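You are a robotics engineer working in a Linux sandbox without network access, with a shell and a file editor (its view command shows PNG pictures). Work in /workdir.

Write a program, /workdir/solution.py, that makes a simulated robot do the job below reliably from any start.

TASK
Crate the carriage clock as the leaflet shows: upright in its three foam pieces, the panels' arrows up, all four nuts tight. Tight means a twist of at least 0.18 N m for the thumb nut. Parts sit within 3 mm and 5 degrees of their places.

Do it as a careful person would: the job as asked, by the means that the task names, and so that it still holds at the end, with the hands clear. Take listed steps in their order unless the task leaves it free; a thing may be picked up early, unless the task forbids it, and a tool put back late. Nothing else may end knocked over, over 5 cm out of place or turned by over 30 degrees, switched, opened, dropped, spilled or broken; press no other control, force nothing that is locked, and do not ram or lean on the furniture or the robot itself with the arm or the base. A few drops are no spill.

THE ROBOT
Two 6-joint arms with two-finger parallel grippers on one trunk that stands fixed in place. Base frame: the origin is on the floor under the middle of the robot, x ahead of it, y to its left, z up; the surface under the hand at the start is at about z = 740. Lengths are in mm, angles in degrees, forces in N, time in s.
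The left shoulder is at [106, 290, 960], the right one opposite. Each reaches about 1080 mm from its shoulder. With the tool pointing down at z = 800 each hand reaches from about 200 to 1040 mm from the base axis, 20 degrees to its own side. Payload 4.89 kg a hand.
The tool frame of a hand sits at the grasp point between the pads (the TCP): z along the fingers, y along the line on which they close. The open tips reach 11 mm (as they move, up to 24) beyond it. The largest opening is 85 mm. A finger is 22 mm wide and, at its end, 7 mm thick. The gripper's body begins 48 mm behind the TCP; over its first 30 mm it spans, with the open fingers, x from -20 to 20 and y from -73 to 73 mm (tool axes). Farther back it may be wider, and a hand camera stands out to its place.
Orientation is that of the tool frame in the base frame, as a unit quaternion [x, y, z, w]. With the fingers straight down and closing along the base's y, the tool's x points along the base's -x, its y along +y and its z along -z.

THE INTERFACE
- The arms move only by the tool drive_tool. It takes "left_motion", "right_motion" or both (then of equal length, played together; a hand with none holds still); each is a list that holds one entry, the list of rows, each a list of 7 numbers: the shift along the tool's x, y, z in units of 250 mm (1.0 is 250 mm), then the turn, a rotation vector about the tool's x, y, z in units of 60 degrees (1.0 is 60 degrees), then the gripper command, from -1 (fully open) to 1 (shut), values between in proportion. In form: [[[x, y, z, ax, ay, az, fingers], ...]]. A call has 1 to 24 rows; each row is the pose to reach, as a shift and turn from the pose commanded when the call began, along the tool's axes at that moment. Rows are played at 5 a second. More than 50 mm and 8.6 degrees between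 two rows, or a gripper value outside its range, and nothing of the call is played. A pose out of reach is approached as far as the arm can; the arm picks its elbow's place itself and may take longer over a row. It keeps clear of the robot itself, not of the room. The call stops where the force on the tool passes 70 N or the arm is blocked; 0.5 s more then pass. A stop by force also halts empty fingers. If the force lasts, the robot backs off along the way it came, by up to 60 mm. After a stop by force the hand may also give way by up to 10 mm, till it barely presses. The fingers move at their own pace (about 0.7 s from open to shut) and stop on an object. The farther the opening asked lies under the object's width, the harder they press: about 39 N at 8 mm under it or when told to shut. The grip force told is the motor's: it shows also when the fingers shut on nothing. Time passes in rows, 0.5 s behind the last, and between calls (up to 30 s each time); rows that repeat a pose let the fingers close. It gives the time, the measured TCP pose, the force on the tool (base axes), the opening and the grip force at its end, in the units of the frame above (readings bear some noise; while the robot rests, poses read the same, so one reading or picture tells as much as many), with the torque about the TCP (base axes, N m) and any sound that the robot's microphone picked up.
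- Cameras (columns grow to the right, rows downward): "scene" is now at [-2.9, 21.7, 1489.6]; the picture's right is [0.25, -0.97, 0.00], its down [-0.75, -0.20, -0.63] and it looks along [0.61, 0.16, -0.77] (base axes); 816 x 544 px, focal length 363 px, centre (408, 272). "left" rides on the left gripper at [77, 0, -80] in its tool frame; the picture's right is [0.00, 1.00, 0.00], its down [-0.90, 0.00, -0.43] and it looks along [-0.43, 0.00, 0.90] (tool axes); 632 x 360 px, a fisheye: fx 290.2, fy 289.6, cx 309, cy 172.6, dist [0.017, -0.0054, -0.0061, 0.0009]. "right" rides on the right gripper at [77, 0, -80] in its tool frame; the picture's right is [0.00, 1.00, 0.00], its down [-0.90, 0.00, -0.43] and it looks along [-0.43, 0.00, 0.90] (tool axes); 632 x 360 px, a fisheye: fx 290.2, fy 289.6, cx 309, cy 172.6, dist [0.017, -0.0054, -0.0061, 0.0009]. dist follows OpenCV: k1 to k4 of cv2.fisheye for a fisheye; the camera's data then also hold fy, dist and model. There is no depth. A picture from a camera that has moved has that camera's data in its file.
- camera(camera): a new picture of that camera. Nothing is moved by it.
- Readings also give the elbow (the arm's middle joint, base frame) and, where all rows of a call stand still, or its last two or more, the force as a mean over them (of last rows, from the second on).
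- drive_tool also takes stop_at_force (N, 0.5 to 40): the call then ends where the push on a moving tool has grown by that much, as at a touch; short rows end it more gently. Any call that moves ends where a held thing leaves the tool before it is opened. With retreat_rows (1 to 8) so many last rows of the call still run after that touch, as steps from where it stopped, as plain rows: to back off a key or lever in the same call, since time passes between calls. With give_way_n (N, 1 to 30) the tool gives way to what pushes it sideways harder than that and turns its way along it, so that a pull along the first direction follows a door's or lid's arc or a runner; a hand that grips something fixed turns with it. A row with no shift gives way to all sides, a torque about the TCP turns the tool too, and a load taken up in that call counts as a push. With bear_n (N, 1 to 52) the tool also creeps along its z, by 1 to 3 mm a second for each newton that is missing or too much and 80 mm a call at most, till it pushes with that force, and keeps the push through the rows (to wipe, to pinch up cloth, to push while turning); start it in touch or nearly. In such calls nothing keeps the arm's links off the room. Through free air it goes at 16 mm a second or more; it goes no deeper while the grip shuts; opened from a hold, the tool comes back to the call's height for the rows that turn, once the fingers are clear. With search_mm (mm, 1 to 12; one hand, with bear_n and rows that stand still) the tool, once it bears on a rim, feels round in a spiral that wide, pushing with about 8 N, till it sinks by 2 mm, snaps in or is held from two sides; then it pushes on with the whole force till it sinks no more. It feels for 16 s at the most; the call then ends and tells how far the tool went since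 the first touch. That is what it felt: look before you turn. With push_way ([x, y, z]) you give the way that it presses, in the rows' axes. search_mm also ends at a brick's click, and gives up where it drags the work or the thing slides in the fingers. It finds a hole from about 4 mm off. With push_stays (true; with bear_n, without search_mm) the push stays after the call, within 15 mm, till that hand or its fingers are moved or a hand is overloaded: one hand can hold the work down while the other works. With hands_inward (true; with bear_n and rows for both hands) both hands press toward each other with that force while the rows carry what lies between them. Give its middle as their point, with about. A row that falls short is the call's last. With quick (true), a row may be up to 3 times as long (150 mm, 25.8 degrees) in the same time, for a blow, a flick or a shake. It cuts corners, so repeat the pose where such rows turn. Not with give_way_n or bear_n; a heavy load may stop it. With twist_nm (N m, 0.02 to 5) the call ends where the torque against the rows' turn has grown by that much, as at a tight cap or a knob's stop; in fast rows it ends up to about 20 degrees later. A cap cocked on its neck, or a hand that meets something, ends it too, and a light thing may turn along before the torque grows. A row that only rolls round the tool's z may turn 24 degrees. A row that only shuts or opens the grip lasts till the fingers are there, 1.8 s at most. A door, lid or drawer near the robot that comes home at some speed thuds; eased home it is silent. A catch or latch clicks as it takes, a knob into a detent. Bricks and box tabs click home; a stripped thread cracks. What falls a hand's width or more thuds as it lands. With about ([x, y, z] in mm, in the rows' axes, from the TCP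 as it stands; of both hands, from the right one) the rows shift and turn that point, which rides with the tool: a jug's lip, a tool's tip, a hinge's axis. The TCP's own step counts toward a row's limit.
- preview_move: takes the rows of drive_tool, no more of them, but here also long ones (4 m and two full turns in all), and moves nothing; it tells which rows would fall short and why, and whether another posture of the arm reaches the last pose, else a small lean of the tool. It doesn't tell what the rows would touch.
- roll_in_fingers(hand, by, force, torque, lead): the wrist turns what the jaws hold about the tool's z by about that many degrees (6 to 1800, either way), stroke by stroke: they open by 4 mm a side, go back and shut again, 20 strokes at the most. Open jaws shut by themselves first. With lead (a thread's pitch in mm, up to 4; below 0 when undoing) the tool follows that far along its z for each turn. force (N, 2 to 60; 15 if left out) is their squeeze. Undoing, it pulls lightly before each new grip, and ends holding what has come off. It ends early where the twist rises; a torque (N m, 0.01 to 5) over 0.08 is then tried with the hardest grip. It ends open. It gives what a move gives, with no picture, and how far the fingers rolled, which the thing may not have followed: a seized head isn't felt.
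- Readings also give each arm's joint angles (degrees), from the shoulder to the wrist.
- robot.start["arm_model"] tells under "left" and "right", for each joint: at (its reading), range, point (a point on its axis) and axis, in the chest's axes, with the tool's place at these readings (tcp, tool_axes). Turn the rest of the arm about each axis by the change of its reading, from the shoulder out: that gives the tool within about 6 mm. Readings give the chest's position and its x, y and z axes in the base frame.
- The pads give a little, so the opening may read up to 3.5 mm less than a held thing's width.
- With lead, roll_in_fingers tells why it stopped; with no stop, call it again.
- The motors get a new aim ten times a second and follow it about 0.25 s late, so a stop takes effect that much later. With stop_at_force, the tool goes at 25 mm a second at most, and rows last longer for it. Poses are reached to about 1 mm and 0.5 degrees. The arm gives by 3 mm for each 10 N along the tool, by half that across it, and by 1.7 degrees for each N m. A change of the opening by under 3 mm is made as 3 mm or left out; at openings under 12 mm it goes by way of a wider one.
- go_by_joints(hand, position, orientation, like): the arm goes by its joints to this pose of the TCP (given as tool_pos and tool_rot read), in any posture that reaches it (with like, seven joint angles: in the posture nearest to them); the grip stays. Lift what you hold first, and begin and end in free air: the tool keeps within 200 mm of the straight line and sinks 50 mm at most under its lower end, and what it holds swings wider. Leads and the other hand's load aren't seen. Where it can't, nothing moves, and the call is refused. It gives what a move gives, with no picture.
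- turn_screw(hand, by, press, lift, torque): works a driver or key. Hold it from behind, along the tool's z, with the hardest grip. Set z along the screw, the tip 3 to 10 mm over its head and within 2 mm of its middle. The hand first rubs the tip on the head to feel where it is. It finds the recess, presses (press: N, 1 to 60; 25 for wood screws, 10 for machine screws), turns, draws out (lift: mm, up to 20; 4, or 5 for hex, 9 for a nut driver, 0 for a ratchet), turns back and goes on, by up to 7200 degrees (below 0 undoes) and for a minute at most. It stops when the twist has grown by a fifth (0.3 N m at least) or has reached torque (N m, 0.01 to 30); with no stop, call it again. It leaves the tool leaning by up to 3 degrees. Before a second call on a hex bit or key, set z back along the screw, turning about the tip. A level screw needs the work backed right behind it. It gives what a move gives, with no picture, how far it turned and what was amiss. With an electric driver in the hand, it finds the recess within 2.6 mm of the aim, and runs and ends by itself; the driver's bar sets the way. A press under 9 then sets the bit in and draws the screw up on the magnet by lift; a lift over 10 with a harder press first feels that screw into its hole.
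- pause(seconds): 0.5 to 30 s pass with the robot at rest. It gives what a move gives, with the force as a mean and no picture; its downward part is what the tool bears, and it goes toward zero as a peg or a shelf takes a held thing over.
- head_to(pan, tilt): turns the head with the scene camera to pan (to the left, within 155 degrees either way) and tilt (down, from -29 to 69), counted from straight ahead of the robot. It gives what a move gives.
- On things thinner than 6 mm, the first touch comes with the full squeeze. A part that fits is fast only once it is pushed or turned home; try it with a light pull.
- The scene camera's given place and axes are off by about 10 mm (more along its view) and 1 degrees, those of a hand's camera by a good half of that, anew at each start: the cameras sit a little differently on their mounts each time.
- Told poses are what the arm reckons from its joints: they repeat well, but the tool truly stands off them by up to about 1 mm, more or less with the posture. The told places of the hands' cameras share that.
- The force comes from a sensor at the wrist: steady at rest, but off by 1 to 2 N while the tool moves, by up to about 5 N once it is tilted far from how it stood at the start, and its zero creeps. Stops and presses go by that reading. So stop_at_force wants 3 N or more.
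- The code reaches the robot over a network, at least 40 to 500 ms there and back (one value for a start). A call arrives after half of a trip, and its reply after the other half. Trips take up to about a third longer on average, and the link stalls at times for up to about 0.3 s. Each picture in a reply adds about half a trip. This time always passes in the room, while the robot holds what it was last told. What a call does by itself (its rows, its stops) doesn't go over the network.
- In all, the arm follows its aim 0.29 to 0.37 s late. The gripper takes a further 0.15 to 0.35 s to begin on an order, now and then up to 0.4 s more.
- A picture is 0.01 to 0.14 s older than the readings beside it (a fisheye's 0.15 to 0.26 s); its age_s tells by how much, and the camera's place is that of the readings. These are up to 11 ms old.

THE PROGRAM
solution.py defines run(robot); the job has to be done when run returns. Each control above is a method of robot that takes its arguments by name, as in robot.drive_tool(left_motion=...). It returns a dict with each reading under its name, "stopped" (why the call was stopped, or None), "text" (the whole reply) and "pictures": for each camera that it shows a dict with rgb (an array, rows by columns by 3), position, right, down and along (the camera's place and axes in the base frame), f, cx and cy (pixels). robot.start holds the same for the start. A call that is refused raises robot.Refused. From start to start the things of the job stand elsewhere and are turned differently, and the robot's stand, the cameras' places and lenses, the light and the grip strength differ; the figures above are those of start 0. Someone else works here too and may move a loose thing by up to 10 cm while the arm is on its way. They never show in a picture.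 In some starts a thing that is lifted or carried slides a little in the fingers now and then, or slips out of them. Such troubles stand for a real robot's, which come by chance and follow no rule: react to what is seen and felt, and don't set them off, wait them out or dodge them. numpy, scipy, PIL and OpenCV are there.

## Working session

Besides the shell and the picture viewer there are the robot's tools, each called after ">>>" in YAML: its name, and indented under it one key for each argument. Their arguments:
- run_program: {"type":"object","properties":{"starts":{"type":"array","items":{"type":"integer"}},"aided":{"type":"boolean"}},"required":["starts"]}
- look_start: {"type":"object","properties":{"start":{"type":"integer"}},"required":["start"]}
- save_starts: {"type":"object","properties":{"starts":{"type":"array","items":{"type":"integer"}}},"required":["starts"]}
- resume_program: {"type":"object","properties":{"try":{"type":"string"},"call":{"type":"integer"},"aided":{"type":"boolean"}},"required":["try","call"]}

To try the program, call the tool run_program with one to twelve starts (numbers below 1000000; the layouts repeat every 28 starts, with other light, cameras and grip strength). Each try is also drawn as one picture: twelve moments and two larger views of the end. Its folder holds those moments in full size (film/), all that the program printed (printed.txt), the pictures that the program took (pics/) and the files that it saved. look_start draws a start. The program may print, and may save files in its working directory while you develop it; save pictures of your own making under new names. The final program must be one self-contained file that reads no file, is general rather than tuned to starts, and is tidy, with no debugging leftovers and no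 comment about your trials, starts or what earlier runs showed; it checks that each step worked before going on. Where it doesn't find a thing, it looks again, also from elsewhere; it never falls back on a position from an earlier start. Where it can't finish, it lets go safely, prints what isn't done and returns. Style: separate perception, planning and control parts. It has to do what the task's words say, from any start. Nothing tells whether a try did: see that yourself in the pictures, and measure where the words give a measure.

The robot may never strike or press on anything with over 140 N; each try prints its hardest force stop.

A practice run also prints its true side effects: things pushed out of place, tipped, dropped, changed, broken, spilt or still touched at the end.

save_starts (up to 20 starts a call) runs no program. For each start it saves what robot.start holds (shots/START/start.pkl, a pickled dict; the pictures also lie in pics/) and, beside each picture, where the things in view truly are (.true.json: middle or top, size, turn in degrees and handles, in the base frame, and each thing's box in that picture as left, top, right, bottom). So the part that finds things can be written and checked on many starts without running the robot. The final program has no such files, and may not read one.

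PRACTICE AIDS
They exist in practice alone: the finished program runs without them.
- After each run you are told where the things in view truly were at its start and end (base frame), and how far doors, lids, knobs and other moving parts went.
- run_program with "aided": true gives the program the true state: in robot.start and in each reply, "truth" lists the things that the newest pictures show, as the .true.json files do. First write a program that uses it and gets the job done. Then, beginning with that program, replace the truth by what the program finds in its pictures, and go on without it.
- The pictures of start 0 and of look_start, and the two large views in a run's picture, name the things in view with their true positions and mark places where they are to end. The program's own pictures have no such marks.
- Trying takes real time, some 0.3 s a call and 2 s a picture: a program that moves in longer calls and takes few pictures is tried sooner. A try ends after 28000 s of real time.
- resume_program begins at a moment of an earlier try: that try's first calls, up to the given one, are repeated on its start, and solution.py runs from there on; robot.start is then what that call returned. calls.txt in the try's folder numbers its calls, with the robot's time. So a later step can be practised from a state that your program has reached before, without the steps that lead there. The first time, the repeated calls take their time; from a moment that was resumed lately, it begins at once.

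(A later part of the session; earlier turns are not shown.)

View /tmp/a.png

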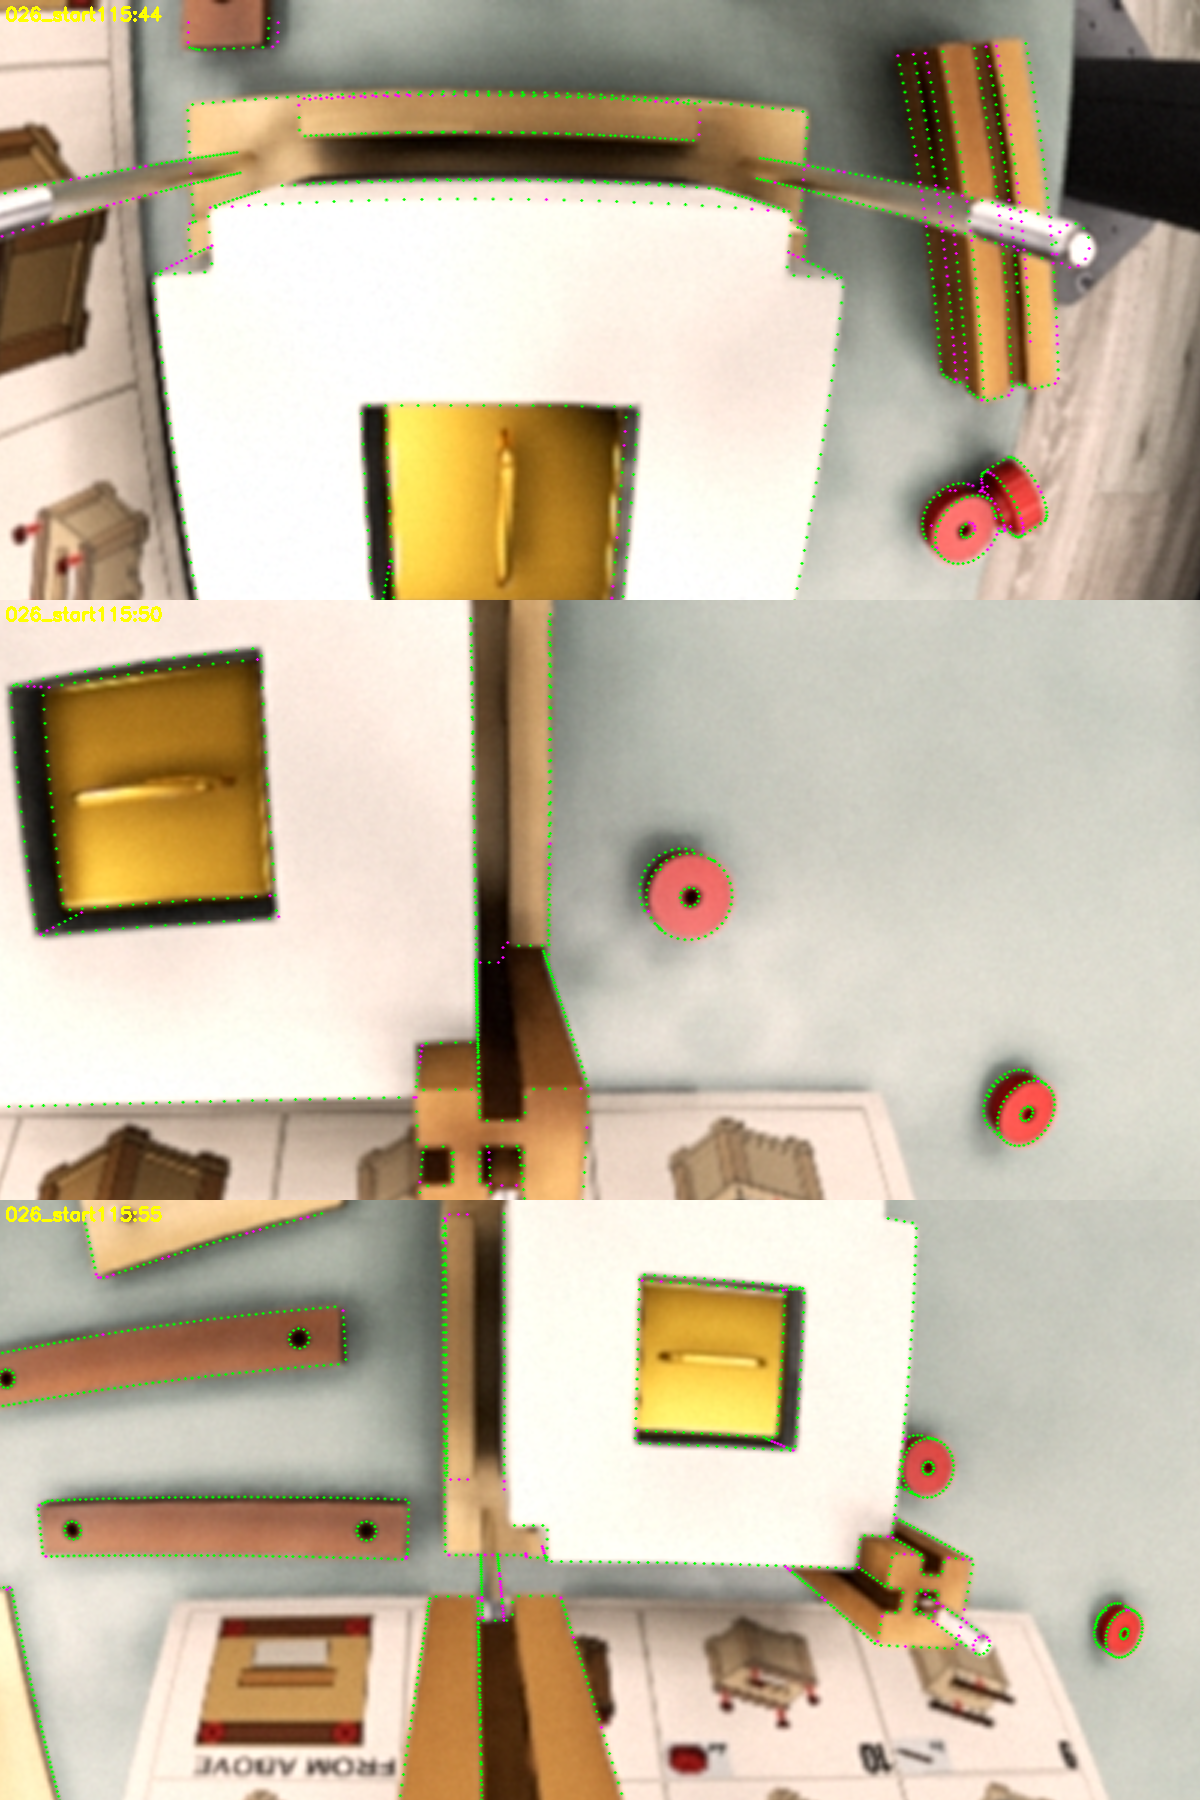

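```bash
cd /workdir; ls; wc -l src/*.py; ls runs | tail -20; df -h /workdir /tmp | head
```

```text
dev
pics
runs
shots
solution.py
src
start0
   163 src/a_geometry.py
   238 src/b_shapes.py
   400 src/c_camera.py
   360 src/d_finding.py
   258 src/e_scene.py
    92 src/f_reach.py
   141 src/g_grasps.py
   333 src/h_planner.py
   153 src/i_control.py
   454 src/j_job.py
  2592 total
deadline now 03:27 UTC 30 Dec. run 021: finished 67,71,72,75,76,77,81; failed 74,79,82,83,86
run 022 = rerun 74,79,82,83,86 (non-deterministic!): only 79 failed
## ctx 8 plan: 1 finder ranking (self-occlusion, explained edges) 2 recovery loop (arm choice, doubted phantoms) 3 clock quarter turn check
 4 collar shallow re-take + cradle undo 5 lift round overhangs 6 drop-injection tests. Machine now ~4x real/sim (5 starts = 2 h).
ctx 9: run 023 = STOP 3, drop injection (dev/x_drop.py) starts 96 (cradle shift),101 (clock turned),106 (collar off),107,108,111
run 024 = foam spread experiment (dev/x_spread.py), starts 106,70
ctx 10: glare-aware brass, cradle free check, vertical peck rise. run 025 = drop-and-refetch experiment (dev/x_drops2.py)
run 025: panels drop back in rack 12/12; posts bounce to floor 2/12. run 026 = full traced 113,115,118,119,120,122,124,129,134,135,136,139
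run 026: 12 at once stalled/died (memory?) -> use <=6 starts per call. partial logs useful
024_start106
024_start70
025_start85
025_start87
025_start90
025_start91
025_start92
025_start94
026_start113
026_start115
026_start118
026_start119
026_start120
026_start122
026_start124
026_start129
026_start134
026_start135
026_start136
026_start139
Filesystem      Size  Used Avail Use% Mounted on
/dev/vda        252G  8.3G   73G  11% /
/dev/vda        252G  8.3G   73G  11% /
```

```bash
cd /workdir; cat src/j_job.py
```

```text
from i_control import *


# ======================================================================
# Control: the job
# ======================================================================

PARKED = {"left": tool_pose((400, 700, 1080)), "right": tool_pose((400, -700, 1080))}
SURVEY_ROWS = ((400, 5), (510, 20), (640, 15), (780, 0))     # x and lean of the tool
SURVEY_Z, SURVEY_APART = 1060.0, 560.0
BEFORE_DIAL = tool_pose((0, -45, 190), 90)      # in the base's frame
THREAD_PITCH, NUT_TORQUE = 1.0, 0.3
MOST_ATTEMPTS = 12      # at one slot
MOST_TWIST = 2.8        # of a post on its rod
GROOVE_PECKS = (0, 1.1, -1.1, 0, 2.2, -2.2, 3.3, -3.3)       # across a groove, which has 1 mm to spare each way


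class Setback(Exception):
    """A step that did not work; with a place, things there have to be looked for anew."""

    def __init__(self, reason, place=None):
        super().__init__(reason)
        self.place = place


class Unfinished(Exception):
    """A step that did not work in several attempts."""


class Job:
    """Packs the crate, one hand at a time."""

    def __init__(self, robot):
        self.link = Link(robot)
        self.arms = {side: Arm(self.link, side) for side in PARKED}
        self.scene = Scene()
        self.planner = Planner(self.scene, {side: arm.chain for side, arm in self.arms.items()})
        self.slots = leaflet()
        self.arm = None         # the one at work
        self.surveys = 0

    @property
    def to_do(self):
        filled = [part.slot for part in self.scene.packed()]
        return [slot for slot in self.slots if slot not in filled]

    @property
    def side(self):
        return self.arm and self.arm.side

    def run(self):
        self.scene.begin(self.survey())
        self.search_bench("base")
        self.search_bench("post", rounds=1)
        attempts = Counter()
        while self.to_do:
            slot = self.to_do[0]
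            if attempts[slot] == MOST_ATTEMPTS:
                raise Unfinished(f"the {slot.kind} could not be put in")
            if slot.kind == "top" and not attempts[slot]:
                self.square_posts()
            attempts[slot] += 1
            try:
                self.pack(slot)
            except Setback as setback:
                print(f"{slot.kind}: {setback}")
                self.recover(setback, slot.kind)

    def finish(self):
        """Let go of what is held, and take the hands clear."""
        with contextlib.suppress(Setback, self.link.robot.Refused):
            if self.arm and self.arm.load:
                self.put_back()
            self.park()

    # ---------------------------------------------------------------- moving about

    def park(self):
        if self.arm:
            self.travel(PARKED[self.arm.side])
            self.arm = None

    def work_with(self, side):
        """Bring one arm to work with the other out of its way, and let it see for itself where the crate is."""
        if self.arm is not self.arms[side]:
            self.park()
            self.arm = self.arms[side]
            self.travel(self.planner.within_reach(side, tool_pose(self.scene.base.T[:3, 3] + (-40, 0, 230))))
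            self.see_crate()

    def travel(self, goal):
        """Go over everything to a tool pose; the way down to it stops at a touch."""
        arm = self.arm
        for _ in range(3):
            points = [arm.tool] + self.planner.route(arm.side, arm.tool, goal, arm.load)
            down = points[-2][2, 3] > goal[2, 3] + 1 and np.linalg.norm((goal - points[-2])[:2, 3]) < 3
            stopped = arm.move(*points[1:len(points) - down]) or down and arm.touch((goal, 40), force=5)
            if not stopped:
                return
            if stopped == FELL_SHORT:
                arm.rise(70)
                arm.unwind()
            elif LOAD_LEFT not in stopped:
                arm.rise(30)
                break
            if arm.load:
                self.see_load()
        raise Setback("the way was blocked", arm.tool[:3, 3])

    # ---------------------------------------------------------------- looking

    def survey(self):
        """Both hands take pictures all over the bench, each time from other places."""
        self.park()
        shift, heading = ((0, 0), (-100, 50), (50, -50))[self.surveys % 3]
        self.surveys += 1
        views = {arm: [] for arm in self.arms.values()}
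        for column, y in enumerate((600, 390, 180)):
            for x, lean in SURVEY_ROWS[::-1 if column % 2 else 1]:
                paths = {}
                for arm, offset, sign in zip(views, (0, -SURVEY_APART), (1, -1)):
                    tool = tool_pose((x, y + offset + shift, SURVEY_Z), sign * heading, (0, lean, 0))
                    paths[arm] = arm.legs([self.planner.within_reach(arm.side, tool)])[0]
                self.link.drive(paths)
                for arm in views:
                    views[arm].append(arm.look())
        self.link.drive({arm: arm.legs([PARKED[arm.side]])[0] for arm in views})
        return list(views.values())

    def search_bench(self, kind, rounds=3):
        """Survey the bench anew while things of a kind are missing."""
        for _ in range(rounds):
            if self.scene.lacking(kind):
                self.scene.search(sum(self.survey(), []), kind if kind != "base" else None)
        if not self.scene.base:
            raise Unfinished("the crate's base was not found")

    def look_around(self, place):
        """Pictures of a place from several sides."""
        views = []
        for heading, back, z in ((0, -50, 1010), (-80, 50, 1000), (-40, 90, 1020), (0, 40, 970), (40, 90, 1020), (80, 50, 1000)):
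            tool = at_height(tool_pose(place, heading) @ pose((back, 0, 0)), z + 70 * bool(self.arm.load))
            self.travel(self.planner.within_reach(self.arm.side, at_most(tool, self.planner.front)))
            views.append(self.arm.look())
        return views

    def see_crate(self, view=None):
        """Find out where the crate stands; tells whether one view was enough."""
        if self.scene.track_crate([view or self.arm.look()], self.arm.load):
            return True
        views = self.look_around(self.scene.base.T[:3, 3])
        if not self.scene.track_crate(views, self.arm.load) and not self.scene.find_crate(views):
            raise Setback("the crate is not where it was")
        return False

    def see_load(self):
        """Find out how the held part lies in the fingers."""
        arm, hold = self.arm, HOLDS[self.arm.load.kind]
        view = arm.look()
        worth = self.scene.track_load(arm.load, view, hold.soft)
        if not (worth > GONE if hold.soft else abs(arm.opening - hold.width) < 4):
            kind, arm.load = arm.load.kind, None
            arm.set_opening(hold.openings[0])
            raise Setback(f"the {kind} left the fingers", arm.tool[:3, 3])
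        return view

    # ---------------------------------------------------------------- handling

    def fetch(self, plan):
        """Go to a part, look at it closely, take it and lift it."""
        self.work_with(plan.side)
        self.approach(plan)
        self.take(plan)
        self.lift(plan)

    def approach(self, plan):
        arm, part, views = self.arm, plan.part, []
        arm.ask_opening(plan.opening_in)
        self.travel(backed(plan.pick, HOVERS[0]))
        for hover in HOVERS:
            planned = plan.pick
            if views and arm.touch((backed(planned, hover), 40)):
                self.draw_back(plan, f"something lies over the {part.kind}")
            views.append(arm.look())
            if self.scene.track(part, views) < SEEN or self.scene.rules_out(part, views[-1]):
                self.draw_back(plan, f"the {part.kind} is not where it was")
            if max(gap(planned, plan.pick)) > 6:
                arm.move(backed(arm.tool, HOVERS[0] + 5 - hover), step=15)
                raise Setback(f"the {part.kind} lies otherwise than planned")

    def take(self, plan):
        arm, part, hold = self.arm, plan.part, HOLDS[plan.part.kind]
        arm.touch((backed(plan.pick, 30), 6), (backed(plan.pick, 12), 20), (plan.pick, 3))
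        short = twist_between(plan.pick, arm.tool)
        note("  short", short)  # dev
        if np.linalg.norm(short[:3]) > 4:
            self.draw_back(plan, f"the fingers did not get to the {part.kind}")
        arm.set_opening(hold.width if hold.soft else 0)
        if abs(arm.opening - hold.width) > 4:
            arm.set_opening(plan.opening_in)
            self.draw_back(plan, f"the fingers did not close on the {part.kind}")
        in_hand = inv(plan.grasp.T @ twist_pose(short * (1, 0, 1, 0, 1, 0)))
        arm.load = Body(part.kind, in_hand, True, HELD_SHAPES.get(part.kind))
        self.taken_from = arm.tool @ in_hand

    def lift(self, plan):
        """Lift what was taken over everything, unless something else hangs on it."""
        arm, part, start = self.arm, plan.part, self.arm.tool
        in_rack = part.kind == "panel" and is_upright(part.T)
        free = stood_up(part.T) @ inv(part.T) @ start if in_rack else shifted(start, self.planner.way_out(part))
        over = self.planner.lifted(arm.side, free, arm.load, Skyline(self.scene.without(part)))
        way = [(free, 2)] * (gap(start, free)[0] > 1) + [(shifted(free, UP * 40) if over is None else over, 30)]
        stopped = arm.touch(*way, force=HOLDS[part.kind].lift)
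        if stopped and stopped != FELL_SHORT and LOAD_LEFT not in stopped:
            arm.touch((start, 4), force=8)
            arm.set_opening(plan.opening_in)
            arm.load = None
            self.draw_back(plan, f"the {part.kind} is caught")
        self.scene.bodies.remove(part)
        self.see_load()

    def draw_back(self, plan, reason):
        """Take the open hand away from a part, which is then looked for anew and taken otherwise."""
        self.planner.failed_picks.append(plan.pick)
        behind = -(inv(plan.pick) @ self.arm.tool)[2, 3]
        self.arm.move(backed(self.arm.tool, np.clip(HOVERS[0] - behind, 5, 70)), step=15)
        raise Setback(reason, plan.part.centre)

    def let_go(self, opening):
        """Open the hand and lift it off; gives the part as a body of the scene."""
        arm = self.arm
        part = Body(arm.load.kind, arm.tool @ arm.load.T)
        arm.set_opening(opening)
        arm.load = None
        self.scene.bodies.append(part)
        arm.move(shifted(arm.tool, UP * 25), shifted(arm.tool, UP * 60), step=15)
        return part

    def stand_on_bench(self, plan):
        arm = self.arm
        self.travel(shifted(plan.goal @ inv(arm.load.T), UP * 25))
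        self.see_load()
        goal = plan.goal @ inv(arm.load.T)
        arm.touch((shifted(goal, UP * 10), 5), (shifted(goal, -UP * 6), 1.5), force=3)
        note("  stands", (arm.tool - goal)[:3, 3])  # dev
        part = self.let_go(plan.opening_out)
        part.T = set_down(part.kind, plan.goal[None])[0][0]

    def put_back(self):
        """Return the held part to where it was taken."""
        arm = self.arm
        goal = self.taken_from @ inv(arm.load.T)
        arm.move(*self.planner.route(arm.side, arm.tool, shifted(goal, UP * 60), arm.load))
        arm.touch((shifted(goal, UP * 12), 20), (shifted(goal, -UP * 3), 1.5))
        self.let_go(HOLDS[arm.load.kind].openings[-1])

    # ---------------------------------------------------------------- putting in

    def aim(self, plan, in_slot=pose()):
        """The tool's pose when the held part is in its slot, or at a pose in the slot's frame."""
        slot = plan.slot
        return self.scene.base.T @ shifted(slot.T, (*slot.bias, 0)) @ in_slot @ plan.goal @ inv(self.arm.load.T)

    def line_up(self, plan):
        """Bring the held part from over the rods to just over its slot, by pictures that show both."""
        arm, slot = self.arm, plan.slot
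        self.travel(shifted(self.aim(plan), UP * (slot.over_rods + 22)))
        for look in range(4):
            view = self.see_load()
            if slot.kind != "top" and not self.see_crate(view):
                self.travel(shifted(self.aim(plan), UP * (slot.over_rods + 22)))
                continue
            goal = shifted(self.aim(plan), UP * (slot.entry + 11))
            off = np.linalg.norm((goal - arm.tool)[:2, 3]) + gap(goal, arm.tool)[1]
            note("  off", off, (goal - arm.tool)[:3, 3])  # dev
            if abs(arm.tool[2, 3] - goal[2, 3]) < 5 and (off < 2.5 or look >= 2):
                return
            if arm.touch((at_height(goal, max(arm.tool[2, 3] - 3, goal[2, 3] + 6)), 4), (goal, 40), force=5):
                arm.rise(20)
                break
        self.see_load()
        raise Setback(f"something is in the {slot.kind}'s way", self.scene.base.T[:3, 3])

    def lower(self, slot, goal):
        """Lower the held part, slowly past each ledge; tells how far over the goal it stopped."""
        arm, end = self.arm, slot.release or -2.5
        levels = [level for ledge in slot.ledges for level in ((ledge + 4, 40), (ledge - 3, 1.5))] + [(6, 40)]
        height = arm.tool[2, 3] - goal[2, 3]
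        stretches = [(z, step) for z, step in levels if end < z < height] + [(end, 40 if slot.release else 1.5)]
        arm.touch(*[(shifted(goal, UP * z), step) for z, step in stretches], force=slot.push)
        note("  height", arm.tool[2, 3] - goal[2, 3])  # dev
        return arm.tool[2, 3] - goal[2, 3]

    def slide_in(self, plan, goal):
        """Lower the held part to its seat, pecking round for the way where it sticks; tells whether it got there."""
        arm, slot, stuck_at = self.arm, plan.slot, math.inf
        for _ in range(10):
            height = self.lower(slot, goal)
            if height < slot.near:
                return True
            if height > stuck_at - 1.5:
                self.see_load()
                goal = at_height(goal, self.aim(plan)[2, 3])
                height, depth = arm.tool[2, 3] - goal[2, 3], 3 + slot.push / 2
                if height < slot.near:
                    return True
                bottom = max(height - depth, -2.5)
                ways = [shifted(goal, self.scene.base.T[:3, :3] @ aside + UP * bottom) for aside in slot.asides]
                found = arm.peck(ways, slot.push, 1.5, height - bottom - 2.5)
                if found is None:
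                    return height < slot.near + 4
                goal, height = at_height(ways[found], goal[2, 3]), math.inf
            stuck_at = height
        return False

    def start_panel(self, plan):
        """Feel one lower corner of a panel into its groove, then the other; gives the tool's pose at the seat."""
        arm, top = self.arm, plan.slot.entry
        end = min((1, -1), key=lambda end: self.planner.awkward(arm.side, self.aim(plan, panel_by_corner(end, 0, 0, top, 6))))

        def by_corner(*where):
            return self.aim(plan, panel_by_corner(end, *where))

        arm.touch((by_corner(-2, 0, top + 4, 6), 2.5))
        first = arm.peck([by_corner(-2, aside, top - 5, 6) for aside in GROOVE_PECKS], 3.5, 0.7, 2)
        if first is None:
            return None
        aside = GROOVE_PECKS[first]
        arm.touch((by_corner(0.1, aside, top - 5, 4), 1.2), force=7)
        ways = [(0.1 + 0.15 * k, aside, top - 12, 4, across / 2) for k, across in enumerate(GROOVE_PECKS)]
        second = arm.peck([by_corner(*way) for way in ways], 3.5, 0.7, 2)
        if second is None:
            return None
        outward, swing = ways[second][0] / 2, ways[second][4]
        arm.touch((by_corner(outward, aside, top - 12, 0, swing), 1.5), force=plan.slot.push)
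        return by_corner(outward, aside, 0, 0, swing)

    def start_nut(self, slot, goal):
        """Set a nut on its rod, feeling round for it where it bears; tells whether it got on."""
        arm = self.arm
        self.lower(slot, goal)
        for width in (2, 3, 4):
            if arm.tool[2, 3] - goal[2, 3] > 10:
                arm.feel_in(width)
        return arm.tool[2, 3] - goal[2, 3] <= 10

    def insert(self, plan):
        """Bring the held part to its seat, or as near to it as it goes if it can't be drawn out again."""
        arm, slot = self.arm, plan.slot
        for _ in range(2):
            self.line_up(plan)
            goal = self.start_panel(plan) if slot.kind == "panel" else self.aim(plan)
            if goal is not None and (self.start_nut(slot, goal) if slot.kind == "nut" else self.slide_in(plan, goal)):
                return
            over = at_height(arm.tool, self.aim(plan)[2, 3] + slot.over_rods + 22)
            if all(arm.touch((over, 20), force=slot.push + 3) for _ in range(4)):
                return
        raise Setback(f"the {slot.kind} did not go in", self.scene.base.T[:3, 3])

    def run_down(self):
        """Turn a nut that sits on its rod until it is tight; tells whether it got so."""
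        arm = self.arm
        for call in range(5):
            reply = arm.roll(1080, THREAD_PITCH, NUT_TORQUE)
            if TIGHT in (reply["stopped"] or ""):
                return True
            if not call:
                arm.rise(2.5)
        return False

    def check(self, part, slot):
        """Look whether a part that was let go sits in its slot; in doubt, from several sides."""
        scene, views = self.scene, [self.arm.look()]
        if slot.kind == "clock":
            self.travel(self.planner.within_reach(self.side, scene.base.T @ BEFORE_DIAL))
            views.append(self.arm.look())
        if not (scene.seat(part, slot, views) or scene.seat(part, slot, views + self.look_around(scene.base.centre))):
            slot.widen()
            raise Setback(f"the {slot.kind} does not sit right", scene.base.centre)

    # ---------------------------------------------------------------- the steps

    def choose(self, slot):
        """The next move toward filling a slot; what lies in the crate is taken out first."""
        if not self.scene.loose(slot.kind):
            self.search_bench(slot.kind, rounds=1)
        parts, inside = self.scene.loose(slot.kind), self.planner.in_the_way()
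        if not parts:
            raise Setback(f"no {slot.kind} was found")
        others, own = [part for part in inside if part not in parts], [part for part in inside if part in parts]
        plan = (others and self.planner.by_way_of_bench(others, self.side)[1]
                or own and self.planner.next_move(own, slot, self.side)
                or self.planner.next_move(parts, slot, self.side))
        if not plan:
            self.scene.doubt(parts[0])
            raise Setback(f"no way was found to take the {slot.kind}", parts[0].centre)
        return plan

    def pack(self, slot):
        """One attempt at filling a slot, or one move on the way to that."""
        plan = self.choose(slot)
        self.fetch(plan)
        if not plan.slot:
            self.stand_on_bench(plan)
            return
        self.insert(plan)
        fast = slot.kind != "nut" or self.run_down()
        part = self.let_go(plan.opening_out)
        if not fast:
            raise Setback("the nut does not get tight", part.centre)
        self.check(part, slot)

    def square_posts(self):
        """Turn back the posts that the panels have twisted on their rods."""
        for _ in range(5):
            with contextlib.suppress(Setback):
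                self.scene.track_crate(self.look_around(self.scene.base.T[:3, 3]))
                post = max(self.scene.packed("post"), key=twist)
                note("  twists", np.array([twist_between(p.slot.T, p.T)[5] for p in self.scene.packed("post")]))  # dev
                plan = twist(post) > MOST_TWIST and self.planner.by_the_edge(post, self.side)
                if not plan:
                    return
                self.work_with(plan.side)
                self.approach(plan)
                self.take(plan)
                post.T, self.arm.load = post.slot.T, None
                self.arm.move(plan.pick)
                self.arm.set_opening(plan.opening_in)
                self.arm.rise(70)

    def recover(self, setback, kind):
        """Free the hand, and look anew at the place where a step failed; a shifted cradle means starting over."""
        scene = self.scene
        if self.arm and self.arm.load:
            self.put_back()
        if setback.place is not None:
            with contextlib.suppress(Setback):
                self.work_with(self.planner.side_for(setback.place, self.side))
                views = self.look_around(setback.place)
                at_crate = np.linalg.norm((setback.place - scene.base.centre)[:2]) < 120 and scene.track_crate(views)
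                scene.search(views, kind)
                if at_crate and scene.cradle_shifted(views):
                    scene.unpack(*scene.packed())


def run(robot):
    job = Job(robot)
    try:
        job.run()
    except Exception as trouble:
        print(f"Stopped: {trouble}.")
        if not isinstance(trouble, Unfinished): print(traceback.format_exc()[-1500:])  # dev
    job.finish()
    print("Not done: " + ", ".join(slot.kind for slot in job.to_do) if job.to_do else "The clock is crated.")
```

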